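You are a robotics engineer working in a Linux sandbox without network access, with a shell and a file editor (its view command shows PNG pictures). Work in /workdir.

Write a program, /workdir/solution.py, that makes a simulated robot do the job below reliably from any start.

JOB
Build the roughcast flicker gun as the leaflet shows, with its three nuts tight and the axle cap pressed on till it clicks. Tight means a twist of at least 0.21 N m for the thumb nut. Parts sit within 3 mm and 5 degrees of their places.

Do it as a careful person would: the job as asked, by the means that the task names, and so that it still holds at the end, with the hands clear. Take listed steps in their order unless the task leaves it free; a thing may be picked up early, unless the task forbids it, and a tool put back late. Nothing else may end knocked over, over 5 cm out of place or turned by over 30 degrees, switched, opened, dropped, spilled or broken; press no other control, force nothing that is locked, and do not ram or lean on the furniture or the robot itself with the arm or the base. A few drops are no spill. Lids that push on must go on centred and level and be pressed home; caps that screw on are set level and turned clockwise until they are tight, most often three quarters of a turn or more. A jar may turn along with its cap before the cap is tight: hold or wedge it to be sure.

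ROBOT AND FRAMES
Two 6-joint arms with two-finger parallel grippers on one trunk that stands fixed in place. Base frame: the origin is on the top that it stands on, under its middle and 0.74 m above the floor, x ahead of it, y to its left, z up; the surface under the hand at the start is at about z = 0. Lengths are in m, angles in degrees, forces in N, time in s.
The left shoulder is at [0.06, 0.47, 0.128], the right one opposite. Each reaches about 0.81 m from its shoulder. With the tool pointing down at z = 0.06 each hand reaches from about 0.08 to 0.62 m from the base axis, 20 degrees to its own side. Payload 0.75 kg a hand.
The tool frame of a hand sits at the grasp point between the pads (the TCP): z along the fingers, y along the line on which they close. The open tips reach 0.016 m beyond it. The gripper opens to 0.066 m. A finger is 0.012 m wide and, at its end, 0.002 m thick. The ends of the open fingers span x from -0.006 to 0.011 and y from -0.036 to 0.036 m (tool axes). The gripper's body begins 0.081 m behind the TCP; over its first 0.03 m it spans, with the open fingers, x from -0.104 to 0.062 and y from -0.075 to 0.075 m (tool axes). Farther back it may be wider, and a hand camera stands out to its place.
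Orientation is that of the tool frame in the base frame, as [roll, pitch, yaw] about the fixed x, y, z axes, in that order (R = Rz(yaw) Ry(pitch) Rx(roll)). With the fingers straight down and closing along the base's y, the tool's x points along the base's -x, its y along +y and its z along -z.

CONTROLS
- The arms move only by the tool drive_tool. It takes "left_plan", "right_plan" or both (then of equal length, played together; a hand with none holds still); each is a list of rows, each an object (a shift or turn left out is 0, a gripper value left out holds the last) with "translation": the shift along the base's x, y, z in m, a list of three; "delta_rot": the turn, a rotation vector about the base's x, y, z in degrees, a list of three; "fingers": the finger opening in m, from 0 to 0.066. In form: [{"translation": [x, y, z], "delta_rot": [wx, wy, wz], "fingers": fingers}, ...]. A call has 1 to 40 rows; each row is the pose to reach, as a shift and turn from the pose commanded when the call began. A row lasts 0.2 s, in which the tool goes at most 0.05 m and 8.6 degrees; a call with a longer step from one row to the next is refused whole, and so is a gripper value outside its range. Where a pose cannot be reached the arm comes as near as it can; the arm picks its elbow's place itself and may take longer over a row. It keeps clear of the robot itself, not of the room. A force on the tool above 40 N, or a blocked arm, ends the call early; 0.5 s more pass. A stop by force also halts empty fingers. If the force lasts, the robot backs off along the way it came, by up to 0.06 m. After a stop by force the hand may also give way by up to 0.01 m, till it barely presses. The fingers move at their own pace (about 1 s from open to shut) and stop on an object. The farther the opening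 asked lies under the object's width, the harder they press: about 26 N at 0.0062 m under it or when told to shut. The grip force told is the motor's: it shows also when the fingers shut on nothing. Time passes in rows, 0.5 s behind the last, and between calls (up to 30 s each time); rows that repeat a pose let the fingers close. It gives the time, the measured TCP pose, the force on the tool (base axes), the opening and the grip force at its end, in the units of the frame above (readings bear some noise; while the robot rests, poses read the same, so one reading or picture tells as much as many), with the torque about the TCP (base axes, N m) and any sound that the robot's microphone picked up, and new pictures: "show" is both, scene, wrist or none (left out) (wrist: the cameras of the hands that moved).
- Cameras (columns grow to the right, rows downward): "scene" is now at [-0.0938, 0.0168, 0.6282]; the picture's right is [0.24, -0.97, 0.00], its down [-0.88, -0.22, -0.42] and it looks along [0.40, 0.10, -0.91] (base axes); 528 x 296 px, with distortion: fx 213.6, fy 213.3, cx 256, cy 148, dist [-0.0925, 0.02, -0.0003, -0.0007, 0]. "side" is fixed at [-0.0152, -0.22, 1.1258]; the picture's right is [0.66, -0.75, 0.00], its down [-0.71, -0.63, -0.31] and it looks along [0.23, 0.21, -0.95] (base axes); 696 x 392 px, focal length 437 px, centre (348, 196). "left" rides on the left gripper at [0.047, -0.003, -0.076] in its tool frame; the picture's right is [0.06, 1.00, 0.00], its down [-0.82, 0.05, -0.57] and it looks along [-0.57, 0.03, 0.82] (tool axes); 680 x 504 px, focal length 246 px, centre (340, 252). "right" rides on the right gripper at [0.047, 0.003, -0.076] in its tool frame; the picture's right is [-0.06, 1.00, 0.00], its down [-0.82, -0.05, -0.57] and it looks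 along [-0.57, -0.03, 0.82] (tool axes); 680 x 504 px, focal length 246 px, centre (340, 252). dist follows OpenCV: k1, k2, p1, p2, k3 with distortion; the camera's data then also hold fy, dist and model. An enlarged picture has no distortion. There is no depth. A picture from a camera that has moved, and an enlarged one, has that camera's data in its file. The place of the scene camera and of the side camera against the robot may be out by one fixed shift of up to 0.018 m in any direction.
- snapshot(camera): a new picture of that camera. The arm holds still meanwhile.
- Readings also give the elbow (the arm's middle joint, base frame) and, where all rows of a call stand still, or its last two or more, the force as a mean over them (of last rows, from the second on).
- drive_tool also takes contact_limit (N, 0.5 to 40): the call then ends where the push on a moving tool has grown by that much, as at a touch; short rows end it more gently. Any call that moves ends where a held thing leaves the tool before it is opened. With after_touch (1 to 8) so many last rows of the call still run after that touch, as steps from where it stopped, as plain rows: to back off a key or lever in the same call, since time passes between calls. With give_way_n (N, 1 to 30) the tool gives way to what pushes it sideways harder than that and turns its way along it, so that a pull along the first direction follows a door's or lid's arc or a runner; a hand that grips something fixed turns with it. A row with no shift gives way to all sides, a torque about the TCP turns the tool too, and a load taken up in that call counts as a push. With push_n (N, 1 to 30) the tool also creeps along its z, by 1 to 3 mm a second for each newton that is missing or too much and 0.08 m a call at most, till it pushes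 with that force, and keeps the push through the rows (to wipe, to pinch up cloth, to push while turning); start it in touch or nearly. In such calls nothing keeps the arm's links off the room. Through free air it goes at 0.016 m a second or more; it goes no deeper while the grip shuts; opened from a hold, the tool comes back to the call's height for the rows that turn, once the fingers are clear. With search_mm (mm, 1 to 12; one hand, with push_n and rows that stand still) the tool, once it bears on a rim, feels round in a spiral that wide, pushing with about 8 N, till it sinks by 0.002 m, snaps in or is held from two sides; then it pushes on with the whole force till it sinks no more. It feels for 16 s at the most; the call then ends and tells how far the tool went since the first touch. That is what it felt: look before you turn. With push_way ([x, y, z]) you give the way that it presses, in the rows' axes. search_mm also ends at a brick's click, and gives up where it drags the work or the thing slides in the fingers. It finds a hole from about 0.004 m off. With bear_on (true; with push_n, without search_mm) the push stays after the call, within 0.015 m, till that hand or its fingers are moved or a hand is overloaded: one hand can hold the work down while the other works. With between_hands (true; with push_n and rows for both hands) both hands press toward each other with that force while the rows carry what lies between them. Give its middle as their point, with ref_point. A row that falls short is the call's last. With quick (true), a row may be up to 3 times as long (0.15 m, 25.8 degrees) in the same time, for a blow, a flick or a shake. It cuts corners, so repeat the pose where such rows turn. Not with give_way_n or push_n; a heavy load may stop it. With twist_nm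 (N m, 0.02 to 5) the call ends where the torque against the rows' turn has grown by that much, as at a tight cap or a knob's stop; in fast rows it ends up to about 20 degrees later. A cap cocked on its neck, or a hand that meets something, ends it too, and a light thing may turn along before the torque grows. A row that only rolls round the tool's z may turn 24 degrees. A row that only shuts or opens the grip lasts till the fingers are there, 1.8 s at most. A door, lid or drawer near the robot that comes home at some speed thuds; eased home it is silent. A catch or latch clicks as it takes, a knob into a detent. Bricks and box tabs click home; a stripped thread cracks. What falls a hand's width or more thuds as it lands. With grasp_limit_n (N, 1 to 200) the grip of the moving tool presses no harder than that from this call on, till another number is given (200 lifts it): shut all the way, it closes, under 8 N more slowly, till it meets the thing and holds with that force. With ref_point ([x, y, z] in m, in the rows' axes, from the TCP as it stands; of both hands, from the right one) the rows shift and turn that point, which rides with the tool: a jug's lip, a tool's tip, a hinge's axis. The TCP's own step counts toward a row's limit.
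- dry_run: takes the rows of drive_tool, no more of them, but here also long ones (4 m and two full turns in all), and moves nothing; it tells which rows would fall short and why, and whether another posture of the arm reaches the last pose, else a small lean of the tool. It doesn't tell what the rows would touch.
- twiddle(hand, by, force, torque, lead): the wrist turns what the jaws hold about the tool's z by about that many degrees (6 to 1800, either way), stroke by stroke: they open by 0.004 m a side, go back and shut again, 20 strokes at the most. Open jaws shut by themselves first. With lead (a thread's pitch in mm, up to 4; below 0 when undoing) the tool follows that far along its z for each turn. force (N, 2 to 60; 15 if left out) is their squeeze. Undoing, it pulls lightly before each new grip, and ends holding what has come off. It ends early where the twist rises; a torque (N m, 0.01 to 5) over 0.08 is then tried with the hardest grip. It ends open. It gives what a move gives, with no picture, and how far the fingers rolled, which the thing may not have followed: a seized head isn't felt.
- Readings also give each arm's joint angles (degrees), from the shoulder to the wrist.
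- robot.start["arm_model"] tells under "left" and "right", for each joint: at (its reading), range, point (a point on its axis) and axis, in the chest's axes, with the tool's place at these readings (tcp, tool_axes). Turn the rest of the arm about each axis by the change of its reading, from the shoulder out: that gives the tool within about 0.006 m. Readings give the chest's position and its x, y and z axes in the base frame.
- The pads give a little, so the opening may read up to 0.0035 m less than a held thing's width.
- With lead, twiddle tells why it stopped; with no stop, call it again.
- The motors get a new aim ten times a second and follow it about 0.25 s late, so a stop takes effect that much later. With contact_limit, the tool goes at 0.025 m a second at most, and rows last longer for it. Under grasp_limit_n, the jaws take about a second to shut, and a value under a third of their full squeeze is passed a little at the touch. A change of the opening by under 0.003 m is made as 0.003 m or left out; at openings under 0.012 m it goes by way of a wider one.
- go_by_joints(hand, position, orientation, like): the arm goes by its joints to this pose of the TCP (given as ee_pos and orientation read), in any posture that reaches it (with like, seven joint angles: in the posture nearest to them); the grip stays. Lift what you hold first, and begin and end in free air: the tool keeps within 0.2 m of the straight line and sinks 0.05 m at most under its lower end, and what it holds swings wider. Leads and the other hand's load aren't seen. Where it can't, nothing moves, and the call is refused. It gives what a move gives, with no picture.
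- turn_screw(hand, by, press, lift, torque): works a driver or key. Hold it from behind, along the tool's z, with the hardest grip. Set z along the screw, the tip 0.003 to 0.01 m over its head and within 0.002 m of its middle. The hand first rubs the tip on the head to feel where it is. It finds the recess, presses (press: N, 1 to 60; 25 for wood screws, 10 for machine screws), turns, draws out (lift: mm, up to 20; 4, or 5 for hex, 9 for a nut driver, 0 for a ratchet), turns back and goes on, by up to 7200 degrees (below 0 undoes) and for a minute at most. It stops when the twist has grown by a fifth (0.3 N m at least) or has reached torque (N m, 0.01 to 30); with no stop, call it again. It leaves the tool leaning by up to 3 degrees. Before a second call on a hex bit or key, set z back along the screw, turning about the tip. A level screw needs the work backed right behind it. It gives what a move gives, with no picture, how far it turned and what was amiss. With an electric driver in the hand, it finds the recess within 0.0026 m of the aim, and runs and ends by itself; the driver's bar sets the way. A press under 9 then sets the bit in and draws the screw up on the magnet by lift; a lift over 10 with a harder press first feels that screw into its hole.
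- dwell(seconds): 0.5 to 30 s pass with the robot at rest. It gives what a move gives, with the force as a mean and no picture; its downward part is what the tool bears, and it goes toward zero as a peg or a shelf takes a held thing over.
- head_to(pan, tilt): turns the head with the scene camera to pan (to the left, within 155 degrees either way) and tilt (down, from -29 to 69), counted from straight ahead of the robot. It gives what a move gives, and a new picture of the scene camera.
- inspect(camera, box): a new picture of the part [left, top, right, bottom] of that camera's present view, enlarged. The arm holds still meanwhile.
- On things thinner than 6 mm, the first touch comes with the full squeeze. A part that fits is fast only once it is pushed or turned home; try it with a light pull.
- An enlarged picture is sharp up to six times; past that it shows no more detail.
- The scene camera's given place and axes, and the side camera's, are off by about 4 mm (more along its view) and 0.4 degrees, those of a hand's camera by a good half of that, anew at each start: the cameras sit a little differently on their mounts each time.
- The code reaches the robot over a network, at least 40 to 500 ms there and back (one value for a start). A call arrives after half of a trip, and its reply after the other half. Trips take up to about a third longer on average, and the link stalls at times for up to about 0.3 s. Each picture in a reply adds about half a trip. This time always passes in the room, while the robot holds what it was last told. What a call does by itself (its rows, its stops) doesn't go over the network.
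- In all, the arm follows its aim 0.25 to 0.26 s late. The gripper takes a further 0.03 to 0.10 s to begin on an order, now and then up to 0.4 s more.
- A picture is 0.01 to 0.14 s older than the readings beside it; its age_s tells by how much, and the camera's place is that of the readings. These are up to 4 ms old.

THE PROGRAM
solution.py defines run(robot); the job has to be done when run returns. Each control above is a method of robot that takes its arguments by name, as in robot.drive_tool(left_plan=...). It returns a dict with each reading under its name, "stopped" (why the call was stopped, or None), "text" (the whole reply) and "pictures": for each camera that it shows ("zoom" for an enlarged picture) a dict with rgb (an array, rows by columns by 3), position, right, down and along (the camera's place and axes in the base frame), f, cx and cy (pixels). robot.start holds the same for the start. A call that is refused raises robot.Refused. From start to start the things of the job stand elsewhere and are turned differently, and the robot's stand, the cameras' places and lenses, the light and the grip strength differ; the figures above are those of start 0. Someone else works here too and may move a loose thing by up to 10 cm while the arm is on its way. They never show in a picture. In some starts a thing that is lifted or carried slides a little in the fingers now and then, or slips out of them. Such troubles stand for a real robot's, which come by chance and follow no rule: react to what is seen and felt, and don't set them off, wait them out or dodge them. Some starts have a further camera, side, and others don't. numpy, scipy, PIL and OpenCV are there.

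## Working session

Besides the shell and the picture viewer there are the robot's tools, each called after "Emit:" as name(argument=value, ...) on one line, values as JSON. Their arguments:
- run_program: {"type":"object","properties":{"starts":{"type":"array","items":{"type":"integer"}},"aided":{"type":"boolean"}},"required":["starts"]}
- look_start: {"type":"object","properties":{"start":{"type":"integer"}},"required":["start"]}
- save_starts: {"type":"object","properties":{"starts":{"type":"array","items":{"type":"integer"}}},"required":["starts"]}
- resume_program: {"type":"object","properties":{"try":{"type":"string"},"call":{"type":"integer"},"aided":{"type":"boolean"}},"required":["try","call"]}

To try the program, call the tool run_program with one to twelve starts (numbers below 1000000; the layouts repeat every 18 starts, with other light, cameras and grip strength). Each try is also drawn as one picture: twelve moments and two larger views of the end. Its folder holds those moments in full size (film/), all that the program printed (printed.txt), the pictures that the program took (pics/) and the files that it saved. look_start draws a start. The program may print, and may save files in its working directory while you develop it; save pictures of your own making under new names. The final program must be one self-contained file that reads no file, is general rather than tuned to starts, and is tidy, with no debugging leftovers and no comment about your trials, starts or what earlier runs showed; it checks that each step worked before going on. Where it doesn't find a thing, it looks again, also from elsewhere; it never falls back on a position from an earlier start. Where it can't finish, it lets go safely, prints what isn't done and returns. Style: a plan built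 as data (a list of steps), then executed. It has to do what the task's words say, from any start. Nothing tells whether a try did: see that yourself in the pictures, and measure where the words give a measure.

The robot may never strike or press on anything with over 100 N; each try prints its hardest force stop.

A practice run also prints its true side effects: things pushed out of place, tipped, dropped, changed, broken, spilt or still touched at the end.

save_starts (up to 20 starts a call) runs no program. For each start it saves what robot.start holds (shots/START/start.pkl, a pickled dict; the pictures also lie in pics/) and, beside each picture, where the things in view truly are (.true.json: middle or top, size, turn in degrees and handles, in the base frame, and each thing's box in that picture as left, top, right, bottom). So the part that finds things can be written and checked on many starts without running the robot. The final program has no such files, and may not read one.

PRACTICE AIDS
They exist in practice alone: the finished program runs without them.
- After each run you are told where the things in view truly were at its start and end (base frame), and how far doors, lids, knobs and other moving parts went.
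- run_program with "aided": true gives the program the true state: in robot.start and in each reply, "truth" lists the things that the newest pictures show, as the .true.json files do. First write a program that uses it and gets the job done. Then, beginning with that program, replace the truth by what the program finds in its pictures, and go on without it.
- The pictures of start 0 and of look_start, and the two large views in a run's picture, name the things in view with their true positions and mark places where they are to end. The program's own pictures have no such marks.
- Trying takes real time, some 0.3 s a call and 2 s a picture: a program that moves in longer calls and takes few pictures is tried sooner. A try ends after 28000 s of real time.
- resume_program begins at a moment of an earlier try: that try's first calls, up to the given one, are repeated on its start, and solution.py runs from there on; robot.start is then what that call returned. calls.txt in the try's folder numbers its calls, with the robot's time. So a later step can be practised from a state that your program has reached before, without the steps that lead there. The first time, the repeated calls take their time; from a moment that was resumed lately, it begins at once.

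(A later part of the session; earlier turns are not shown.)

```bash
cd /workdir && cat src/e_rig.py src/g_space.py src/h_grips.py
```

```text
# ---------------------------------------------------------------- the robot as a whole

TABLE = (-60, 760), (-580, 830)
HEAD_DOUBT = np.array([10, 10, 10, 0.4, 0.4, 0.4])
CALIBRATION = [(360, 380, 240, -20, 20), (300, 200, 235, 0, 0), (200, 150, 235, -50, 0), (330, 90, 240, 90, 0),
               (310, 100, 240, 155, 0), (330, 50, 240, 150, -30), (240, 30, 300, -20, 25), (230, 60, 235, 25, 15),
               (300, 110, 240, -100, 0), (240, 240, 230, -160, 0)]


class Rig:
    """Both arms and the head camera, all calibrated against the grain of the table top."""

    def __init__(self, robot):
        self.robot, self.heard = robot, ''
        self.arms = {side: Arm(self, side) for side in SHOULDER}
        self.lens, self.head_flaw = None, np.eye(4)

    def call(self, name, **arguments):
        reply = getattr(self.robot, name)(**arguments)
        if 'left_ee_pos' in reply:
            for arm in self.arms.values():
                arm.read(reply)
        self.heard += str(reply.get('heard', ''))
        return reply

    def enlarge(self, camera, view, points, zoom=None, bulge=0.0):
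        uv = view.project(np.asarray(points, float)) - (view.cx, view.cy)
        uv = uv * (1 + bulge * np.minimum((uv ** 2).sum(1, keepdims=True) / view.f ** 2, 1.5)) + (view.cx, view.cy)
        low, high = np.clip(uv.min(0), 0, view.size), np.clip(uv.max(0), 0, view.size)
        size = view.size / (zoom or np.clip((view.size / (high - low + 1)).min(), 1.05, 6))
        corner = np.clip((low + high - size) / 2, 0, view.size - size)
        return self.call('inspect', camera=camera, box=np.r_[corner, corner + size].tolist())['pictures']['zoom']

    def head_view(self, picture):
        return as_view(picture, self.head_flaw @ camera_pose(picture))

    def head_look(self, points, zoom=None):
        return self.head_view(self.enlarge('scene', self.head_view(self.lens), points, zoom, 0.85 * self.lens['dist'][0]))

    def overview(self):
        """Enlarged pictures of the whole table, joined into one view that looks straight down from the head."""
        eye = self.head_view(self.lens).pose[:3, 3]
        size = [int(b - a) for a, b in TABLE]
        pose = shift(*eye) @ turn('z', -90) @ turn('x', 180)
        whole = View(np.zeros((*size, 3), np.uint8), pose, eye[2], TABLE[1][1] - eye[1], TABLE[0][1] - eye[0])
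        x, y = np.meshgrid(TABLE[0][1] - np.arange(size[0]) - 0.5, TABLE[1][1] - np.arange(size[1]) - 0.5, indexing='ij')
        ground = np.stack([x, y, 0 * x], -1)
        total, weight = np.zeros((*size, 3), np.float32), np.zeros(size, np.float32)
        for tile in self.tiles(ground[::40, ::40].reshape(-1, 3)):
            uv = tile.project(ground)
            share = np.clip(np.minimum(uv, tile.size - 1 - uv).min(-1) - 1, 0, 12).astype(np.float32)
            total += sample(tile.rgb, uv, cv2.INTER_CUBIC) * share[..., None]
            weight += share
        whole.rgb = (total / np.maximum(weight, 1e-3)[..., None]).astype(np.uint8)
        return whole

    def tiles(self, points, zoom=3.6):
        lens = self.head_view(self.lens)
        uv = lens.project(points) - (lens.cx, lens.cy)
        uv = uv * (1 + 0.85 * self.lens['dist'][0] * np.minimum((uv ** 2).sum(1, keepdims=True) / lens.f ** 2, 1.5))
        uv, size = np.clip(uv + (lens.cx, lens.cy), 0, lens.size), lens.size / zoom

        def spread(values, width):
            count = int(np.ceil(max(np.ptp(values) - width, 0) / (0.9 * width))) + 1
            return np.linspace(values.min(), max(values.max() - width, values.min()), count)

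        for top in spread(uv[:, 1], size[1]):
            for left in spread(uv[abs(uv[:, 1] - top - size[1] / 2) <= size[1] / 2 + 1, 0], size[0]):
                corner = np.minimum((left, top), lens.size - size)
                reply = self.call('inspect', camera='scene', box=np.r_[corner, corner + size].tolist())
                yield self.head_view(reply['pictures']['zoom'])

    def calibrate(self, overview):
        """Fits the flaws of both arms and of the head so that all cameras see the table's grain in one place."""
        sightings, x = [], np.zeros(6 + 2 * len(Flaws.DOUBT))
        eye = shift(*overview.pose[:3, 3])

        def unpack(x):
            values = Flaws.USUAL + Flaws.DOUBT * x[6:].reshape(2, -1)
            return eye @ twist(x[:6] * HEAD_DOUBT) @ inv(eye), {s: Flaws(s, v) for s, v in zip(SHOULDER, values)}

        def misses(x):
            head, flaws = unpack(x)
            return np.array([(meet(flaws[side].camera(q), own) - meet(head @ overview.pose, other))[:, :2]
                             for side, q, own, other in sightings])

        for side, arm in self.arms.items():
            for place in CALIBRATION:
                arm.play([self.posture(side, *place)], rest=1)
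                rays = match_table(arm.look(), overview)
                if rays:
                    some = np.linspace(0, len(rays[0]) - 1, 40).astype(int)
                    sightings.append((side, arm.q, rays[0][some], rays[1][some]))
            arm.play([self.rest(side)])
        while min(sum(s[0] == side for s in sightings) for side in SHOULDER) >= 5:
            x = least_squares(lambda x: np.r_[misses(x).ravel(), x], x, method='lm').x
            errors = norm(misses(x), axis=2).mean(1)
            if errors.max() < 1.2:
                self.head_flaw, flaws = unpack(x)
                for side, arm in self.arms.items():
                    arm.flaws = flaws[side]
                return overview.moved(self.head_flaw)
            sightings.pop(errors.argmax())
        raise Trouble('the cameras could not be matched to each other')

    def posture(self, side, x, y, z, swing=0.0, tilt=0.0):
        """Joint angles for a place given as for the left arm; swing turns the tool from the arm's own heading."""
        s = 1 if side == 'left' else -1
        heading = np.degrees(np.arctan2(s * y - SHOULDER[side][1], x - SHOULDER[side][0]))
        return self.arms[side].flaws.solve(shift(x, s * y, z) @ pointing(heading + s * swing, tilt))

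    def rest(self, side):
        return self.posture(side, 270, 370, 310)
# ---------------------------------------------------------------- free space

PAD = np.array([2.5, 0, 11])


class Thing:
    def __init__(self, kind, pose):
        self.kind, self.shape, self.pose, self.fitted = kind, SHAPES[kind], pose, kind == 'frame'

    @property
    def body(self):
        return self.shape, self.pose

    @property
    def points(self):
        return apply(self.pose, self.shape.skin)


def hand_points(width):
    return np.concatenate([FINGERS[0].skin[::2] + (0, width / 2, 0), FINGERS[1].skin[::2] - (0, width / 2, 0), PALM.skin])


class Space:
    """What an arm has to keep clear of: things, walls and the stands of the arms."""

    def __init__(self, arm, things, walls):
        stands = [level(polar(r, np.arange(0, 360, 6)) + at[:2], z) for at in SHOULDER.values()
                  for r, z in ((110, 20), (70, 70))]
        self.arm, self.walls = arm, np.array(walls)
        self.tree = cKDTree(np.concatenate([t.points for t in things] + stands))

    def gap(self, q, points, enough=20.0):
        """The least distance from the arm, with these points riding on its tool, to anything but the table."""
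        if not ((q > JOINT_LOW) & (q < JOINT_HIGH)).all():
            return -np.inf
        elbow, wrist, _ = links(self.arm.side, q)
        limb, points = np.linspace(elbow, wrist, 10), apply(self.arm.flaws.tool(q), points)
        corner = SHOULDER[self.arm.side][:2] + polar(300 * np.sin(np.radians(q[1])), q[0])
        rough = min((self.walls - points[:, :2].max(0)).min(), (self.walls - np.r_[limb[:, :2], [corner]].max(0)).min() - 40,
                    self.tree.query(limb, distance_upper_bound=enough + 45)[0].min() - 45, points[:, 2].min() + enough - 1)
        return min(rough, self.tree.query(points, distance_upper_bound=enough)[0].min(), enough)

    def route(self, start, goal, points, margin=12.0):
        """Postures that lead to the goal with the margin to spare."""
        side, flaws, rng = self.arm.side, self.arm.flaws, np.random.default_rng(0)
        ends = [(q, min(self.gap(q, points), apply(flaws.tool(q), points)[:, 2].min(), margin) - 1) for q in (start, goal)]

        def leg(a, b, step):
            count = int(span(a, b) / step) + 1
            return sweep(side, a, b, np.arange(1, count + 1) / count)

        def free(a, b):
            way = leg(a, b, 14)
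            if not abs(np.diff([a, *way, b], axis=0)).max() < 15:
                return False
            for q in rng.permutation(way):
                near = min([margin] + [gap + 0.1 * span(q, end) for end, gap in ends])
                if self.gap(q, points, margin) < near or apply(flaws.tool(q), points)[:, 2].min() < near:
                    return False
            return True

        def through(*vias):
            return np.concatenate([leg(a, b, 38) for a, b in itertools.pairwise((start, *vias, goal))])

        if free(start, goal):
            return through()
        vias, out, back = [], [], []
        for share in np.r_[np.zeros(80), np.ones(80), rng.random(200)]:
            tool = flaws.tool(sweep(side, start, goal, [share])[0])
            tool[:3, 3] += rng.normal((0, 0, 80), 55) * rng.uniform(0.3, 1.6)
            q = flaws.solve(tool)
            if tool[2, 3] > 60 and self.gap(q, points, margin + 5) >= margin + 5:
                vias.append(q)
        for q in sorted(vias, key=lambda q: span(start, q, goal)):
            leaves, arrives = free(start, q), free(q, goal)
            if leaves and arrives:
                return through(q)
            out, back = out + [q] * leaves, back + [q] * arrives
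        for a, b in sorted(itertools.product(out, back), key=lambda ab: span(start, *ab, goal))[:300]:
            if free(a, b):
                return through(a, b)
        raise Trouble('no free way for the %s arm' % side)
# ---------------------------------------------------------------- ways to hold the parts

Grip = namedtuple('Grip', 'width spots tilts best_tilt symmetry play')
Hold = namedtuple('Hold', 'arm grip backing spin drop')
ROUND = range(0, 360, 15)
LEANS = (-20, -10, 0, 10, 20, 30, 40, 45)


def around(heights, headings=ROUND):
    """Spots for the fingertips on a part's axis: x, y, z and the heading of the tool."""
    return [(0, 0, z, heading) for z in heights for heading in headings]


GRIPS = {
    'shaft': Grip(13.6, around((95, 115, 135), range(0, 360, 90)), (10, 20, 30, 40), 25, 90, 0.2),
    'wheel': Grip(32, around((10.5,)), LEANS, 5, 90, 2),
    'spacer': Grip(30, around((3,)), LEANS, 5, 15, 0.01),
    'handle': Grip(29, around((85, 65)), (-30, 0, 10, 20, 30, 45, 60), 20, 15, 0.01),
    'bar': Grip(13.6, around((99, 85)), LEANS[2:], 15, 15, 0.01),
    'hood': Grip(1.8, [(*polar(66.1, a), 93, a + s) for a in range(165, 271, 15) for s in (90, 270)], LEANS, 0, 360, 2),
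    'plate': Grip(36, around((9,)), LEANS, 5, 360, 2),
    'nut': Grip(27, around((3,), range(15, 360, 30)), LEANS, 0, 30, 3),
    'crank': Grip(29.6, around((7,)), LEANS, 5, 360, 2),
    'cap': Grip(20, around((3,)), LEANS, 0, 15, 0.01),
}


def grip_pose(spot, tilt):
    """The tool in a part's frame, with the lowest corner of its fingers at the spot's height."""
    t = np.radians(tilt)
    return shift(*spot[:3]) @ shift(z=5 * np.cos(t) + 5 * abs(np.sin(t))) @ pointing(spot[3], tilt) @ shift(*-PAD)


def raised(T, heights):
    return np.array([shift(z=h) @ T for h in heights])


def strain(arm, poses):
    """How awkward these tool poses are for an arm; infinite where it cannot take them."""
    q = arm.flaws.solve(np.asarray(poses))
    if not ((q > JOINT_LOW + 3) & (q < JOINT_HIGH - 2)).all() or q[:, 2].min() < 24 or np.ptp(q, axis=0).max() > 60:
        return np.inf
    over = np.maximum([(45 - q[:, 2]) / 12, (35 - q[:, 4]) / 15, (abs(q[:, 5]) - 120) / 50, (-50 - q[:, 1]) / 30], 0)
    return ((over ** 2).sum(0) + (q[:, 3] / 45) ** 2 + abs(q[:, 5]) / 400).max()
```

```bash
cd /workdir && cat src/i_job.py
```

```text
# ---------------------------------------------------------------- the work

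HOVER, LIFT = 24.0, 50.0
GATE = np.array([0.9, 1.0, 0.8, 0.9, -0.9, 1.2])
Step = namedtuple('Step', 'name kind at seat guide top mouths finish wiggle', defaults=['lower', 4])


class Job:
    def __init__(self, robot):
        self.rig = Rig(robot)
        self.things, self.walls = [], (np.inf, np.inf)
        self.held = {}

    def one(self, kind):
        return next(t for t in self.things if t.kind == kind)

    @property
    def frame(self):
        return self.one('frame')

    def space(self, arm, *ignored):
        return Space(arm, [t for t in self.things if t not in ignored], self.walls)

    def choose(self, thing, seat, top):
        """The best way to take a thing, carry it over the height `top` and lower it toward its seat."""
        spec, rise = GRIPS[thing.kind], top + HOVER - seat[2, 3]
        drops = np.r_[np.arange(0, rise - HOVER, 6), rise - 10, rise + 10]
        open_hand, tight_hand = hand_points(min(spec.width + 26, OPEN)), hand_points(spec.width + 4)
        spaces = {arm: (self.space(arm, thing), self.space(arm)) for arm in self.rig.arms.values()}

        def backings(grip):
            way = unit((0, 0, 1) - (thing.pose @ grip)[:3, 2])
            return [shift(*way * d) for d in (45, 65, 85, 110)]

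        @functools.cache
        def take_strain(arm, spot, tilt):
            return strain(arm, raised(thing.pose @ grip_pose(spot, tilt), (0, LIFT)))

        @functools.cache
        def put_strain(arm, spot, tilt):
            return strain(arm, raised(seat @ grip_pose(spot, tilt), (max(rise - 100, 0), rise + 10)))

        @functools.cache
        def take_room(arm, spot, tilt):
            grip = grip_pose(spot, tilt)
            others, everything = spaces[arm]
            for backing in backings(grip):
                tool = backing @ thing.pose @ grip
                if everything.gap(arm.flaws.solve(tool), open_hand) > 9:
                    way = [thing.pose @ grip + (tool - thing.pose @ grip) * k / 3 for k in range(3)]
                    gap = min(others.gap(q, open_hand) for q in arm.flaws.solve(np.array(way + [shift(z=LIFT) @ way[0]])))
                    return (((20 - gap) / 9) ** 2 if gap > 3 else np.inf), backing
            return np.inf, None

        @functools.cache
        def put_room(arm, spot, tilt):
            reached = np.inf
            for drop, q in zip(drops[::-1], arm.flaws.solve(raised(seat @ grip_pose(spot, tilt), drops[::-1]))):
                if spaces[arm][0].gap(q, tight_hand, 6) < 2.8:
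                    break
                reached = drop
            return (reached / 25 if reached <= max(min(rise - HOVER - 20, 75), 0) else np.inf), reached

        options = []
        for arm, spot, tilt in itertools.product(spaces, spec.spots, spec.tilts):
            first = take_strain(arm, spot, tilt) + ((tilt - spec.best_tilt) / 18) ** 2
            for spin in range(0, 360, spec.symmetry) if first < np.inf else ():
                turned = (*spot[:3], (spot[3] + spin) % 360)
                options.append((first + put_strain(arm, turned, tilt), arm, spot, turned, tilt))
        best, least = None, np.inf
        for cost, arm, spot, turned, tilt in sorted(options, key=lambda o: o[0]):
            if cost >= least:
                break
            if cost + put_room(arm, turned, tilt)[0] < least:
                (a, backing), (b, drop) = take_room(arm, spot, tilt), put_room(arm, turned, tilt)
                if cost + a + b < least:
                    best, least = Hold(arm, grip_pose(spot, tilt), backing, turned[3] - spot[3], drop), cost + a + b
                    self.note = arm.side, spot, turned, tilt, drop, round(cost, 1), round(a, 1), round(b, 1)
        return best, least

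    def load(self, arm):
        """The points that ride on an arm's tool."""
        if arm not in self.held:
            return hand_points(arm.width)
        thing, place = self.held[arm]
        return np.r_[hand_points(arm.width), apply(place, thing.shape.skin[::3])]

    def travel(self, arm, goal, pace=45.0):
        goal = arm.flaws.solve(goal) if goal.ndim == 2 else goal
        thing = self.held.get(arm, [None])[0]
        arm.regain()
        arm.play(self.space(arm, thing).route(arm.goal, goal, self.load(arm)), pace, rest=1)

    def covers(self, arm, thing):
        held, place = self.held.get(arm, (None, None))
        if held:
            held.pose = arm.tool @ place
        return arm.jaws() + [t.body for t in self.things if t is not thing and t.kind not in ('post', 'leaflet')]

    def sight(self, arm, thing, doubt, spot=None, wide=None):
        """Fits a thing in a wide picture of the hand's camera and in one enlarged on it, or on a spot of it."""
        views, covers = [wide or arm.look()], self.covers(arm, thing)
        rough = fit(thing.shape, thing.pose, doubt, views, covers, spot)
        points = thing.shape.hull if spot is None else np.r_[circle(14, -10), circle(14, 8)] + spot
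        points = apply(rough.pose if rough.score > 0.45 else thing.pose, points)
        if views[0].shows(points).mean() > 0.3:
            views.append(arm.look(points))
        if thing.kind == 'hood':
            views.append(self.rig.head_look(points))
        found = max(fit(thing.shape, thing.pose, doubt, views, covers, spot),
                    fit(thing.shape, rough.pose, np.minimum(doubt, 6 * rough.spread + 0.3), views, covers, spot), key=lambda f: f.score)
        TRACE('sight', thing, found, views, covers)
        return found

    def shift_gun(self, old, new):
        """Slides the frame and all that is on it over the table, as some pose on it is seen to have changed."""
        spin = yaw_of(new @ inv(old))
        change = upright(*(new - turn('z', spin) @ old)[:2, 3], 0, spin)
        for other in self.things:
            if other.fitted:
                other.pose = change @ other.pose

    def locate_gun(self, arm):
        thing = next((t for t in self.things if t.kind == 'plate' and t.fitted), self.frame)
        views, covers = [self.rig.head_look(apply(thing.pose, thing.shape.hull))], self.covers(arm, thing)
        found = fit(thing.shape, thing.pose, (3, 3, 0.3, 0.05, 0.05, 2), views, covers)
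        TRACE('sight', thing, found, views, covers)
        if found.score > 0.45:
            self.shift_gun(thing.pose, found.pose)

    def take(self, thing, hold):
        arm, spec = hold.arm, GRIPS[thing.kind]
        for other in self.rig.arms.values():
            if other is not arm and abs(other.goal - self.rig.rest(other.side)).max() > 1:
                self.travel(other, self.rig.rest(other.side))
        arm.grip(min(spec.width + 26, OPEN))
        self.travel(arm, hold.backing @ thing.pose @ hold.grip)
        found = self.sight(arm, thing, (4, 4, 1, 0.5, 0.5, 0.01 if spec.symmetry == 15 else 3))
        thing.pose = found.pose
        tool = thing.pose @ hold.grip
        arm.move(shift(*hold.backing[:3, 3] * 0.4) @ tool, 12)
        arm.move(tool, 8, free=False, rest=1)
        TRACE('at grip', untwist(inv(tool) @ arm.tool))
        arm.grip(0)
        TRACE('shut', arm.width, untwist(inv(tool) @ arm.tool))
        self.held[arm] = thing, inv(arm.tool) @ thing.pose
        arm.move(shift(z=LIFT) @ tool, 12, rest=1)
        self.inspect_held(arm)

    def inspect_held(self, arm, wide=None):
        thing, place = self.held[arm]
        self.covers(arm, thing)
        found = self.sight(arm, thing, (1.5, 1.5, 1.5, 2, 2, GRIPS[thing.kind].play), wide=wide)
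        self.held[arm] = thing, inv(arm.tool) @ found.pose
        TRACE('in hand', arm.width, untwist(inv(place) @ self.held[arm][1]))

    def seat(self, step, spin=0.0):
        """Where a part is to end. What goes on the shaft follows the shaft."""
        if step.guide != 'shaft':
            return upright(*apply(self.frame.pose, (*step.at, step.top))[:2], step.seat, yaw_of(self.frame.pose) + spin)
        top = self.one('shaft').pose @ shift(z=SHAFT_TOP - BASE_TOP)
        skew = wrap(yaw_of(top) - yaw_of(self.frame.pose), 90)
        return upright(*top[:2, 3], step.seat, yaw_of(self.frame.pose) + skew + spin)

    def carry(self, arm, pose):
        """The tool's pose that brings what it holds to a pose."""
        return pose @ inv(self.held[arm][1])

    def part(self, arm):
        return arm.tool @ self.held[arm][1]

    def find_guide(self, arm, step, hover):
        """Looks at the held part, and at the tip that it is to go over from a place where nothing hides that."""
        thing, place = self.held[arm]
        if step.guide is None:
            self.locate_gun(arm)
            self.travel(arm, hover)
            return self.inspect_held(arm)
        if step.guide == 'shaft':
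            guide, spot, doubt = self.one('shaft'), (0, 0, SHAFT_TOP - BASE_TOP), (1.5, 1.5, 0.5, 0.3, 0.3, 6)
        elif step.guide == 'frame':
            guide, spot, doubt = self.frame, (*step.at, step.mouths[0]), (2, 2, 0.5, 0.1, 0.1, 1)
        else:
            guide = Thing('tip', self.frame.pose @ shift(*step.at, step.top - ROD_TOP))
            spot, doubt = (0, 0, ROD_TOP), (1.5, 1.5, 0.5, 0.01, 0.01, 0.01)
        ring = apply(guide.pose, np.r_[circle(10, 0, n=8), circle(7, -12, n=8)] + spot)
        space, load, lens = self.space(arm, thing), self.load(arm), self.rig.robot.start['pictures'][arm.side]
        options = []
        for radius, angle in itertools.product((0, 20, 35, 50, 70, 100), range(0, 360, 30)):
            tool = shift(*polar(radius, angle)) @ hover
            view = as_view(lens, tool @ arm.flaws.mount)
            seen = view.shows(ring, 25)
            for shape, pose in arm.jaws(tool) + [(thing.shape, tool @ place)]:
                seen &= ~shape.hides(apply(inv(pose), view.pose[:3, 3]), apply(inv(pose), ring))
            options.append((strain(arm, [tool]) + radius / 25 - 12 * seen.mean(), tool))
        for cost, tool in sorted(options, key=lambda o: o[0]):
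            if space.gap(arm.flaws.solve(tool), load) > 10:
                break
        self.travel(arm, tool)
        wide = arm.look()
        self.inspect_held(arm, wide)
        found = self.sight(arm, guide, doubt, spot, wide)
        if guide.kind == 'shaft':
            guide.pose = found.pose
        else:
            self.shift_gun(guide.pose @ shift(*spot), found.pose @ shift(*spot))

    def enter(self, arm, mouth, wiggle, free=True):
        """Lowers the held part through a mouth; where it meets the rim, it wiggles, then comes again."""
        def at(z):
            return arm.flaws.solve(self.carry(arm, shift(z=z) @ mouth))

        def inside():
            TRACE('peck', untwist(inv(mouth) @ self.part(arm)), arm.force)
            return (self.part(arm) - mouth)[2, 3] < -3.5

        for _ in range(3):
            arm.play([at(13) - GATE] * free + [at(13), at(9), at(5)], free=free)
            TRACE('above', untwist(inv(mouth) @ self.part(arm)))
            arm.play([at(1), at(-3), at(-6)], free=False)
            if inside():
                return True
            arm.play([at(-7) + (0, 0, 0, 0, 0, wiggle * s) for s in (1, -1, 1, -1, 0)], free=False)
            if inside():
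                return True
            arm.play([at(4), at(14)], free=False)
        return False

    def put(self, step, hold):
        arm = hold.arm
        thing = self.held[arm][0]
        for _ in range(3):
            self.find_guide(arm, step, self.carry(arm, shift(z=step.top + HOVER - step.seat) @ self.seat(step, hold.spin)))
            seat = self.seat(step, hold.spin)
            arm.move(self.carry(arm, shift(z=step.top + 12 - step.seat) @ seat), 15)
            if all(self.enter(arm, shift(z=mouth - step.seat) @ seat, step.wiggle, k == 0) for k, mouth in enumerate(step.mouths)):
                break
            arm.move(self.carry(arm, shift(z=step.top + HOVER - step.seat) @ seat), 10, free=False)
        else:
            raise Trouble('the %s does not go on' % step.name)
        getattr(self, step.finish)(step, hold, seat)
        thing.fitted = True
        tool = arm.tool
        back = shift(*-tool[:3, 2] * 10) @ tool
        arm.move(shift(z=max(AXLE_TOP + 25 - back[2, 3], 30)) @ back, 15, rest=1)
        thing.pose = self.sight(arm, thing, (1, 1, 2, 0.5, 0.5, 4)).pose

    def release(self, arm, pose):
        thing = self.held.pop(arm)[0]
        arm.grip(GRIPS[thing.kind].width + 12)
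        thing.pose = pose

    def lower(self, step, hold, seat):
        """Lets the part down as far as there is room for the hand; it slides the rest of the way."""
        reply = hold.arm.move(self.carry(hold.arm, shift(z=hold.drop - 1) @ seat), 5, free=False, contact_limit=12)
        TRACE('down', untwist(inv(seat) @ self.part(hold.arm)), hold.arm.force, reply['stopped'])
        self.release(hold.arm, seat)

    def point(self, step, hold, seat):
        """Turns the crank, and the shaft with it, to where the leaflet has it."""
        arm, wanted = hold.arm, upright(*seat[:3, 3], yaw_of(self.frame.pose))
        arm.move(self.carry(arm, shift(z=5) @ wanted), 4, free=False)
        self.inspect_held(arm)
        self.lower(step, hold, wanted)

    def press(self, step, hold, seat):
        """Pushes the cap down, harder and harder, till it clicks."""
        arm, self.rig.heard = hold.arm, ''
        for depth in range(0, 60, 5):
            reply = arm.play([arm.flaws.solve(self.carry(arm, shift(z=-depth) @ seat))], 3, free=False)
            TRACE('press', depth, untwist(inv(seat) @ self.part(arm)), arm.force, self.rig.heard)
            if 'click' in self.rig.heard or reply['stopped']:
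                break
        arm.move(self.carry(arm, seat), 8, free=False)
        self.release(arm, seat)

    def regrip(self, arm, nut, roll):
        """Takes a nut on its rod anew, with the wrist's axis through it and as upright as the reach allows."""
        def posture():
            middle = apply(nut.pose, (0, 0, 9))
            heading = np.degrees(np.arctan2(*(middle - SHOULDER[arm.side])[1::-1]))
            for tilt in range(18):
                q = arm.flaws.solve(shift(*middle) @ pointing(heading, tilt) @ shift(z=-9.5 - tilt / 4))
                if q[2] > 26:
                    break
            return np.r_[q[:5], roll]

        self.covers(arm, nut)
        del self.held[arm]
        arm.play([arm.goal], fingers=50, rest=1, free=False)
        arm.play([arm.goal - GATE], free=False)
        arm.regain()
        arm.roll(roll - GATE[5] - arm.goal[5])
        nut.pose = upright(*nut.pose[:3, 3], yaw_of(nut.pose))
        found = self.sight(arm, nut, (1.5, 1.5, 1.5, 0.2, 0.2, 7))
        self.shift_gun(shift(*nut.pose[:3, 3]), shift(*found.pose[:3, 3]))
        nut.pose = found.pose
        arm.play([posture() - GATE, posture()], rest=1, free=False)
        TRACE('regrip', arm.q - posture(), arm.q, untwist(inv(arm.tool) @ nut.pose)[:3], 180 - tilt_of(arm.tool))
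        arm.grip(0)
        self.held[arm] = nut, inv(arm.tool) @ nut.pose

    def screw(self, step, hold, seat):
        """Runs a nut down with whole strokes of the wrist, then tightens it by small steps."""
        arm, idle = hold.arm, []
        nut = self.held[arm][0]
        arm.play([arm.flaws.solve(self.carry(arm, shift(z=5) @ seat))], 4, free=False)
        for _ in range(14):
            self.regrip(arm, nut, -165)
            near = nut.pose[2, 3] < step.seat + 2 * PITCH
            reply = arm.roll(165 - arm.goal[5], 8.5 if near else 23.5, twist_nm=0.15)
            TRACE('stroke', arm.q[5], arm.torque, arm.width, arm.force, reply['stopped'])
            if not reply['stopped']:
                idle.append(arm.torque)
            elif near:
                self.regrip(arm, nut, -35)
                for _ in range(20):
                    arm.roll(4)
                    TRACE('tighten', arm.q[5], arm.torque, arm.width, arm.force)
                    if arm.torque > np.median(idle) + TIGHT:
                        return self.release(arm, self.part(arm))
        raise Trouble('a nut does not get tight')


TIGHT = 0.3
AXLE, ON_SHAFT = (0, 0), ('shaft', AXLE_TOP, [SHAFT_TOP])
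PLAN = [
    Step('square shaft', 'shaft', AXLE, 4, 'frame', AXLE_TOP, [AXLE_TOP]),
    Step('first wheel', 'wheel', AXLE, 7, *ON_SHAFT),
    Step('first spacer', 'spacer', AXLE, 25, *ON_SHAFT),
    Step('second wheel', 'wheel', AXLE, 37, *ON_SHAFT),
    Step('second spacer', 'spacer', AXLE, 55, *ON_SHAFT),
    Step('third wheel', 'wheel', AXLE, 67, *ON_SHAFT),
    Step('third spacer', 'spacer', AXLE, 85, *ON_SHAFT),
    Step('fourth wheel', 'wheel', AXLE, 97, *ON_SHAFT),
    Step('handle', 'handle', ROD_A, 4, 'frame', ROD_TOP, [ROD_TOP]),
    Step('flicker bar', 'bar', PIN_D, 4, 'frame', PIN_TOP + 20, [PIN_TOP]),
    Step('hood', 'hood', AXLE, 4, None, AXLE_TOP, [ROD_TOP], wiggle=1.2),
    Step('upper plate', 'plate', AXLE, 117, None, AXLE_TOP, [SHAFT_TOP, ROD_TOP], wiggle=2),
    Step('first nut', 'nut', ROD_A, 121, 'tip', ROD_TOP, [ROD_TOP], 'screw'),
    Step('second nut', 'nut', ROD_B, 121, 'tip', ROD_TOP, [ROD_TOP], 'screw'),
    Step('third nut', 'nut', ROD_C, 121, 'tip', ROD_TOP, [ROD_TOP], 'screw'),
    Step('crank', 'crank', AXLE, 143, *ON_SHAFT, 'point'),
    Step('axle cap', 'cap', AXLE, 160, 'tip', AXLE_TOP, [AXLE_TOP], 'press'),
]
```

```bash
cd /workdir && for f in build logger steps dry show truth look; do echo "#### $f"; cat dev/$f.py; done; cat /tmp/t1.py; cat /tmp/b.py; ls runs
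```

```text
#### build
# python3 dev/build.py body.py : library + dev logger + test body -> solution.py
import sys,glob
src='\n\n'.join(open(f).read().rstrip('\n')+'\n' for f in sorted(glob.glob('/workdir/src/*.py')))
if len(sys.argv)>1:
    src+='\n\n'+open('/workdir/dev/logger.py').read()+'\n'+open(sys.argv[1]).read()
open('/workdir/solution.py','w').write(src)
compile(src,'solution.py','exec')
#### logger
import pickle,time,traceback,os
np.set_printoptions(precision=2,suppress=True,linewidth=200)
class Logged:
    def __init__(s,r): s._r=r; s.start=r.start; s.Refused=r.Refused; s.log=[]; s.tag=''; s.last=r.start
    def __getattr__(s,n):
        if n.startswith('_'): raise AttributeError(n)
        def f(**kw):
            t=time.time(); r=getattr(s._r,n)(**kw); s.log.append((n,s.tag,kw,{k:v for k,v in r.items() if k!='pictures'},time.time()-t))
            if 'time_s' in r: s.last=r
            return r
        return f
    def save(s): pickle.dump(({k:v for k,v in s.start.items() if k!='pictures'},s.log),open('log.pkl','wb'))
DEV={'n':0,'base':0}
OUT=open('trace.txt','w')
def fmt(a):
    if isinstance(a,(float,np.floating)): return '%.2f'%a
    if isinstance(a,np.ndarray) and a.shape==(4,4): return '<%.1f %.1f %.1f y%.1f t%.1f>'%(*a[:3,3],yaw_of(a),tilt_of(a))
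    if isinstance(a,tuple): return '('+' '.join(fmt(x) for x in a)+')'
    return str(a)
def TRACE(what,*a):
    r=DEV['r']; head='%d %.0fs'%(len(r.log)+DEV['base'],r.last['time_s'])
    if what=='sight':
        thing,found,views,covers=a; DEV['n']+=1
        os.makedirs('sights',exist_ok=True)
        names={id(v):k for k,v in SHAPES.items()}; names.update({id(FINGERS[0]):'f0',id(FINGERS[1]):'f1'})
        pickle.dump(dict(kind=thing.kind,guess=thing.pose,pose=found.pose,views=[(cv2.imencode('.png',v.rgb)[1],v.pose,v.f,v.cx,v.cy) for v in views],covers=[(names[id(s)],T) for s,T in covers]),open('sights/%03d.pkl'%DEV['n'],'wb'))
        print(head,'sight#%d'%DEV['n'],thing.kind,fmt(found.pose),'d',untwist(inv(thing.pose)@found.pose).round(1),'sc %.2f seen %.2f'%(found.score,found.seen),'sp',found.spread[:3],file=OUT,flush=True)
    else: print(head,what,*[fmt(x) for x in a],file=OUT,flush=True)
def save_state(job,name):
    r=DEV['r']; rig=job.rig; call=len(r.log)+DEV['base']
    d=dict(call=call,head=rig.head_flaw,lens=rig.lens,walls=job.walls,things=[{k:v for k,v in t.__dict__.items() if k!='shape'} for t in job.things],
        arms={s:dict({k:v for k,v in a.__dict__.items() if k not in('rig','flaws')},values=a.flaws.values) for s,a in rig.arms.items()},
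        held={a.side:(job.things.index(t),p) for a,(t,p) in job.held.items()},start={'pictures':r.start['pictures']},extra=DEV.get('extra'),
        job={k:v for k,v in job.__dict__.items() if k not in('rig','things','walls','held')})
    pickle.dump(d,open('state_%s.pkl'%name,'wb')); TRACE('STATE',name,call)
def load_state(r,path):
    d=pickle.load(open(path,'rb')); DEV['base']=d['call']; DEV['extra']=d['extra']
    now=r.start; r.start=dict(now,pictures=d['start']['pictures'])
    job=Job.__new__(Job); job.__dict__.update(d['job']); rig=job.rig=Rig.__new__(Rig); rig.robot=r; rig.heard=''; rig.lens=d['lens']; rig.head_flaw=d['head']; rig.arms={}
    for s,v in d['arms'].items():
        a=Arm.__new__(Arm); a.flaws=Flaws(s,v.pop('values')); a.__dict__.update(v); a.rig=rig; rig.arms[s]=a
        if 'lag' in a.__dict__: del a.lag; a.friction,a.lost=FRICTION.copy(),True
    job.walls=d['walls']; job.things=[]
    for v in d['things']: t=Thing(v['kind'],v['pose']); t.__dict__.update(v); t.fitted=t.fitted or v.get('seat') is not None; job.things.append(t)
    job.held={rig.arms[s]:(job.things[i],p) for s,(i,p) in d['held'].items()}
    if 'time_s' not in r.last: r.last=dict(time_s=0)
    DEV['job']=job
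    return job
def run(robot):
    r=DEV['r']=Logged(robot); t=time.time()
    try: go(r)
    except Exception as e:
        print(repr(e)); traceback.print_exc(file=OUT)
        if 'job' in DEV: save_state(DEV['job'],'crash')
    finally: r.save(); OUT.flush(); print('wall %.0f cpu %.0f calls %d'%(time.time()-t,time.process_time(),len(r.log)))
#### steps
def do(job,k):
    step=PLAN[k]; t=time.time(); opts=[]
    for th in job.things:
        if th.kind==step.kind and not th.fitted:
            job.note=None; hold,cost=job.choose(th,job.seat(step),step.top); opts.append((cost,th,hold,job.note))
    cost,th,hold,note=min(opts,key=lambda o:o[0]); TRACE('==',step.name,note,time.time()-t)
    job.take(th,hold); job.put(step,hold)
    save_state(job,'s%d'%k)
#### dry
# kinematic stand-in for the robot: planning only
exec(open('/workdir/dev/look.py').read())
exec(open('/workdir/dev/logger.py').read().replace("OUT=open('trace.txt','w')","OUT=sys.stdout").replace('def TRACE','def TRACE0'))
class Fake:
    start={}; last={'time_s':0}; log=[]
def offline(path):
    r=Fake(); job=load_state(r,path); return job
def dry():
    def play(self,path,*a,**k):
        for q in path:
            if np.isnan(q).any(): raise Trouble('unreachable')
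        self.q=self.goal=q; return {'stopped':None}
    def grip(self,width,**k): self.width=width if width>0 else GRIPS[DEV['kind']].width-1
    Arm.play=play; Arm.regain=lambda s:None; Arm.grip=grip; Arm.look=lambda s,p=None:None
    Job.sight=lambda s,arm,thing,*a,**k: Fit(thing.pose,1,1,np.zeros(6))
#### show
# python3 dev/show.py run cols scale n[:view] ... : overlays of logged sights -> /tmp/m.png
exec(open('/workdir/dev/look.py').read())
ims=[]
for a in sys.argv[4:]:
    n,*k=a.split(':'); d=sight(sys.argv[1],int(n))
    for v in ([d['views'][int(k[0])]] if k else d['views']):
        ims.append(overlay(v,[(d['shape'],d['pose'])],d['covers'],gap=9)); cv2.putText(ims[-1],a,(5,25),0,0.8,(255,255,0),2)
sheet(ims,int(sys.argv[2]),scale=float(sys.argv[3]))
#### truth
import json,glob
def truth(st):
    out=[]
    for f in sorted(glob.glob('/workdir/shots/%d/pics/*.true.json'%st)):
        d=json.load(open(f))
        for t in (d if isinstance(d,list) else d.get('things',d)):
            if not any(o['name']==t['name'] and np.allclose(o['centre'],t['centre'],atol=0.002) for o in out): out.append(t)
    return out
KINDS={'flicker gun frame':('frame',(5.5,-4)),'square shaft':('shaft',(0,0)),'spring comb wheel':('wheel',(0,0)),'nylon spacer':('spacer',(0,0)),'flicker bar':('bar',(0,0)),'wooden carrying handle':('handle',(0,0)),'curved hood':('hood',(-10.3,1.2)),'upper side plate':('plate',(5.5,-4)),'crank':('crank',(-30.8,0)),'thumb nut':('nut',(0,0)),'axle cap':('cap',(0,0))}
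def seeded(ts):
    return [Thing(KINDS[t['name']][0],upright(t['centre'][0]*1000,t['centre'][1]*1000,t['foot_top_z'][0]*1000,t['yaw'])@shift(*KINDS[t['name']][1])) for t in ts if t['name'] in KINDS]
#### look
# dev helpers: load sources, start-2 views, overlays
import sys,glob,pickle,time
sys.path.insert(0,'/workdir/dev')
for f in sorted(glob.glob('/workdir/src/*.py')): exec(compile(open(f).read(),f,'exec'))
from mont import mont
np.set_printoptions(precision=2,suppress=True,linewidth=200)
def gam(im,g=0.7): return (255*(im/255.)**g).astype(np.uint8)
def overlay(view,things,covers=(),g=0.7,crop=False,gap=5,out=None):
    im=gam(view.rgb,g).copy(); allp=[]
    k=1
    for sh,T in things:
        P,D=view.contour(sh,T,list(covers)+[t for t in things if t[1] is not T],gap)
        if len(P): allp.append(view.project(apply(T,P)))
    if crop and allp:
        a=np.concatenate(allp); x0,y0=np.maximum(a.min(0)-25,0).astype(int); x1,y1=(a.max(0)+25).astype(int)
        im=im[y0:y1,x0:x1]; k=min(680/im.shape[1],504/im.shape[0]); im=cv2.resize(im,None,fx=k,fy=k,interpolation=cv2.INTER_CUBIC)
        allp=[(p-(x0,y0)+.5)*k-.5 for p in allp]
    cols=[(0,255,0),(255,0,255),(0,255,255),(255,255,0),(255,60,60)]
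    for i,p in enumerate(allp):
        for u in p: cv2.circle(im,(int(u[0]*16),int(u[1]*16)),13,cols[i%5],-1,cv2.LINE_AA,4)
    return im
def old_views():
    V=pickle.load(open('/workdir/dev/views2.pkl','rb')); o={}
    for k,v in V.items():
        T=np.eye(4); T[:3,:3]=v['R']; T[:3,3]=v['t']*1000
        o[k]=View(v['rgb'],T,v['f'],v['cx'],v['cy']); o[k].src=v
    return o
def rect(v,T,half,res,grid=10,g=0.6):
    n=int(2*half/res); a=(np.arange(n)+.5)*res-half
    P=apply(T,np.stack(list(np.meshgrid(a,-a))+[np.zeros((n,n))],-1))
    uv=v.project(P).astype(np.float32)
    im=gam(cv2.remap(v.rgb,uv[...,0],uv[...,1],cv2.INTER_CUBIC),g)
    if grid:
        gg=im.copy()
        for s in np.arange(-int(half/grid),int(half/grid)+1):
            i=int((s*grid+half)/res); col=(255,0,0) if s==0 else (0,255,0)
            cv2.line(gg,(i,0),(i,n),col); cv2.line(gg,(0,i),(n,i),col)
        im=cv2.addWeighted(im,0.7,gg,0.3,0)
    return im
def TRACE(*a): pass
def sight(run,n):
    d=pickle.load(open(glob.glob('/workdir/runs/%s*/sights/%03d.pkl'%(run,n))[0],'rb'))
    S=dict(SHAPES,f0=FINGERS[0],f1=FINGERS[1])
    d['views']=[View(cv2.imdecode(b,1),*r) for b,*r in d['views']]; d['covers']=[(S[k],T) for k,T in d['covers']]; d['shape']=SHAPES[d['kind']]
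    return d
def sheet(ims,cols=2,out='/tmp/m.png',scale=1):
    ims=[cv2.copyMakeBorder(cv2.resize(i,None,fx=min(680/i.shape[1],504/i.shape[0]),fy=min(680/i.shape[1],504/i.shape[0])),0,504,0,680,0)[:504,:680] for i in ims]
    while len(ims)%cols: ims.append(0*ims[0])
    m=np.vstack([np.hstack(ims[i:i+cols]) for i in range(0,len(ims),cols)])
    cv2.imwrite(out,cv2.resize(m,None,fx=scale,fy=scale,interpolation=cv2.INTER_AREA)[...,::-1])
exec(open('/workdir/dev/look.py').read())
class Replay:
    def __init__(s,path): s.start,s.log=pickle.load(open(path,'rb')); s.k=0
    def __getattr__(s,n):
        if n.startswith('_'): raise AttributeError(n)
        def f(**kw):
            while s.log[s.k][0]!=n: s.k+=1
            s.k+=1; return s.log[s.k-1][3]
        return f
def load(st):
    r=Replay('/workdir/runs/008_start%d/log.pkl'%st); rig=Rig(r)
    rig.lens=rig.call('head_to')['pictures']['scene']; o=rig.overview(); looks=[]
    for s,a in rig.arms.items():
        for k in range(10): v=a.look(); looks.append((s,a.q,v))
    return r,rig,o,looks
if __name__=='__main__':
  for st in (0,5,9):
    r,rig,o,looks=load(st); out=[]
    for s,q,v in looks:
        t=time.time(); m=match_table(v,o); print(st,s,None if m is None else len(m[0]),round(time.time()-t,2),end=' | ')
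        if m: out.append((s,q,m))
    print()
    pickle.dump((out,o.pose),open('/tmp/m%d.pkl'%st,'wb'))
def go(r):
    job=load_state(r,'/workdir/runs/016_start5/state_s11.pkl')
    for k in range(12,15): do(job,k)
002_start2
003_start2
004_start2
005_start2
006_start2
007_start2
008_start0
008_start2
008_start5
008_start9
009_start5
010_start5
011_start5
012_start5
013_start5
014_start5
015_start5
016_start5
017_start5
018_start5
019_start5
020_start5
021_start5
022_start5
023_start5
024_start5
```

```bash
cd /workdir && tail -60 runs/024_start5/trace.txt; ls runs/024_start5 runs/024_start5/film | head -50
```

```text
465 780s regrip [ 0.05 -0.12  0.03  0.17 -0.02 -0.14] [-43.57  29.02  65.05   0.94  85.98 -35.14] [ 0.63 -0.82 19.39] 0.20
467 782s tighten -31.55 0.40 26.10 [-2.2  1.   0.7]
471 785s sight#13 nut <422.9 130.2 121.6 y-65.4 t0.1> d [ 0.1  0.   0.3  0.   0.  -0.8] sc 0.76 seen 0.90 sp [0.03 0.05 0.15]
471 785s STATE s12 471
471 785s == second nut (left (0 0 3 345) (0 0 3 45) 20 0.00 1.40 0.00 0.00) 0.40
475 795s sight#14 nut <195.4 51.5 0.1 y-60.7 t0.0> d [-0.6  2.   0.1 -0.   0.   0.3] sc 0.82 seen 0.99 sp [0.09 0.03 0.12]
477 798s at grip [0.57 0.39 0.45 0.04 0.1  0.25]
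478 800s shut 24.90 [1.   0.14 1.14 0.24 0.11 0.25]
481 802s sight#15 nut <196.0 50.5 51.5 y-52.3 t0.3> d [0.5 0.1 0.  0.5 0.1 8. ] sc 0.80 seen 0.91 sp [0.08 0.03 0.07]
481 802s in hand 24.90 [0.47 0.03 0.02 0.47 0.11 7.99]
484 809s sight#16 nut <430.0 25.9 160.3 y-24.8 t0.2> d [ 0.1 -0.  -0.1  0.  -0.   0.1] sc 0.79 seen 0.91 sp [0.08 0.04 0.08]
484 809s in hand 24.90 [ 0.05 -0.02 -0.09  0.02 -0.    0.06]
485 809s sight#17 tip <428.7 26.2 -0.0 y-85.1 t0.0> d [-2.1  1.6 -0.4  0.   0.  -0. ] sc 0.67 seen 0.74 sp [0.16 0.13 0.27]
487 813s above [-0.14 -0.4   2.89  0.17 -0.02 -0.12]
488 814s peck [-0.44  0.23 -7.92  0.26  0.15 -0.09] [-0.6  0.5  3.1]
494 820s sight#18 nut <428.5 26.0 129.3 y-25.5 t0.1> d [ 0.4 -0.4  0.1  0.1  0.  -0.3] sc 0.79 seen 0.95 sp [0.02 0.03 0.1 ]
495 823s regrip [ 0.08  0.25  0.31  0.15 -0.02  0.19] [ -50.72   49.76   27.34    0.93   98.61 -164.81] [ 0.51  1.27 15.58] 4.46
497 828s stroke 164.97 0.10 24.90 [ 5.2 -6.6  5.8] None
502 834s sight#19 nut <428.5 25.9 128.1 y21.2 t0.2> d [-0.8  0.9  0.7 -0.2 -0.  16.5] sc 0.81 seen 0.94 sp [0.02 0.04 0.11]
503 836s regrip [ 0.04 -0.47  1.03  0.2  -0.65 -0.08] [ -50.76   48.87   28.66    0.98   97.56 -165.08] [-0.21  1.28 19.03] 5.09
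505 841s stroke 164.70 0.11 24.90 [-1.3  0.1  3.8] None
510 847s sight#20 nut <428.7 25.6 126.7 y66.0 t0.2> d [ 0.1 -0.8  1.2 -0.2  0.1 14.7] sc 0.80 seen 0.93 sp [0.03 0.03 0.11]
511 849s regrip [-0.03 -0.46  1.32  0.32 -0.87  0.06] [ -50.83   48.88   29.18    1.1    97.1  -164.94] [-0.17  0.99 17.53] 5.03
513 855s stroke 164.60 0.05 24.90 [ 5.1 -8.   4.9] None
518 862s sight#21 nut <428.5 25.7 126.0 y110.9 t0.2> d [ 0.8  0.9  1.6 -0.1  0.2 14.5] sc 0.81 seen 0.95 sp [0.04 0.02 0.11]
519 864s regrip [-0.07 -0.64  1.53  0.32 -0.9   0.  ] [ -50.88   48.48   29.95    1.1    96.72 -165.  ] [ 0.17  0.46 18.23] 5.03
521 868s stroke 164.44 0.09 24.90 [ 3.4 -3.2  7.7] None
526 875s sight#22 nut <428.6 25.8 124.6 y155.9 t0.2> d [-0.8 -0.1  1.5  0.1  0.1 14.4] sc 0.82 seen 0.95 sp [0.03 0.03 0.11]
527 877s regrip [ 0.3  -0.53  1.28 -0.17 -0.87  0.52] [ -50.5    48.44   30.26    0.61   96.35 -164.48] [ 0.04  2.44 18.36] 5.12
529 882s stroke 164.60 0.08 24.90 [-2.3  1.5  1. ] None
534 889s sight#23 nut <428.5 25.7 123.6 y171.1 t0.2> d [  0.4  -0.4   1.2   0.1   0.1 -15.6] sc 0.79 seen 0.93 sp [0.02 0.04 0.11]
535 891s regrip [ 0.14  0.21  0.36 -0.03 -0.29  0.08] [ -50.67   49.05   29.79    0.75   96.61 -164.92] [-0.26  1.41 15.76] 4.72
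537 898s stroke 165.03 0.10 24.90 [-4.7  6.1 -0.5] None
542 905s sight#24 nut <428.7 25.8 122.4 y-174.1 t0.2> d [  0.8  -1.   -1.8   0.1   0.1 -15.3] sc 0.73 seen 0.93 sp [0.02 0.04 0.11]
543 907s regrip [ 0.1  -0.02  0.05 -0.02 -0.17 -0.06] [ -50.7    48.7    29.95    0.76   96.39 -165.06] [-1.05  1.16 19.63] 5.13
545 917s stroke 91.27 -0.20 25.20 [-1.4  0.5 -0.6] stopped in row 31 (left hand): the torque grew by the amount asked; the commanded pose is now the measured one
551 922s sight#25 nut <428.4 26.2 121.9 y-84.1 t0.1> d [ -1.4   0.    1.4   0.   -0.1 -13.6] sc 0.73 seen 0.89 sp [0.03 0.06 0.1 ]
552 924s regrip [-0.15  0.01  0.42  0.03 -0.34 -0.14] [-50.94  50.68  26.7    0.81  98.9  -35.14] [-0.4   1.46 17.16] 3.90
554 926s tighten -31.16 0.20 26.10 [-4.5  5.  -0.8]
555 927s tighten -27.59 0.43 26.10 [-2.1 -0.1  1.6]
Traceback (most recent call last):
  File "solution.py", line 1364, in run
    try: go(r)
         ~~^^^
  File "solution.py", line 1380, in go
    for k in range(12,15): do(job,k)
                           ~~^^^^^^^
  File "solution.py", line 1376, in do
    job.take(th,hold); job.put(step,hold)
                       ~~~~~~~^^^^^^^^^^^
  File "solution.py", line 1211, in put
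    arm.move(shift(z=max(AXLE_TOP + 25 - back[2, 3], 30)) @ back, 15, rest=1)
    ~~~~~~~~^^^^^^^^^^^^^^^^^^^^^^^^^^^^^^^^^^^^^^^^^^^^^^^^^^^^^^^^^^^^^^^^^
  File "solution.py", line 702, in move
    return self.play(self.line(T, step=max(pace, 5)), pace, **options)
           ~~~~~~~~~^^^^^^^^^^^^^^^^^^^^^^^^^^^^^^^^^^^^^^^^^^^^^^^^^^
  File "solution.py", line 670, in play
    raise Trouble('the %s arm cannot reach a pose' % self.side)
<run_path>.Trouble: the left arm cannot reach a pose
556 928s STATE crash 556
runs/024_start5:
calls.txt
film
film.png
log.pkl
pics
printed.txt
sights
solution.py
state_crash.pkl
state_s12.pkl
trace.txt

runs/024_start5/film:
00_646s.png
01_681s.png
02_681s.png
03_719s.png
04_757s.png
05_757s.png
06_797s.png
07_797s.png
08_841s.png
09_889s.png
10_889s.png
11_928s.png
```

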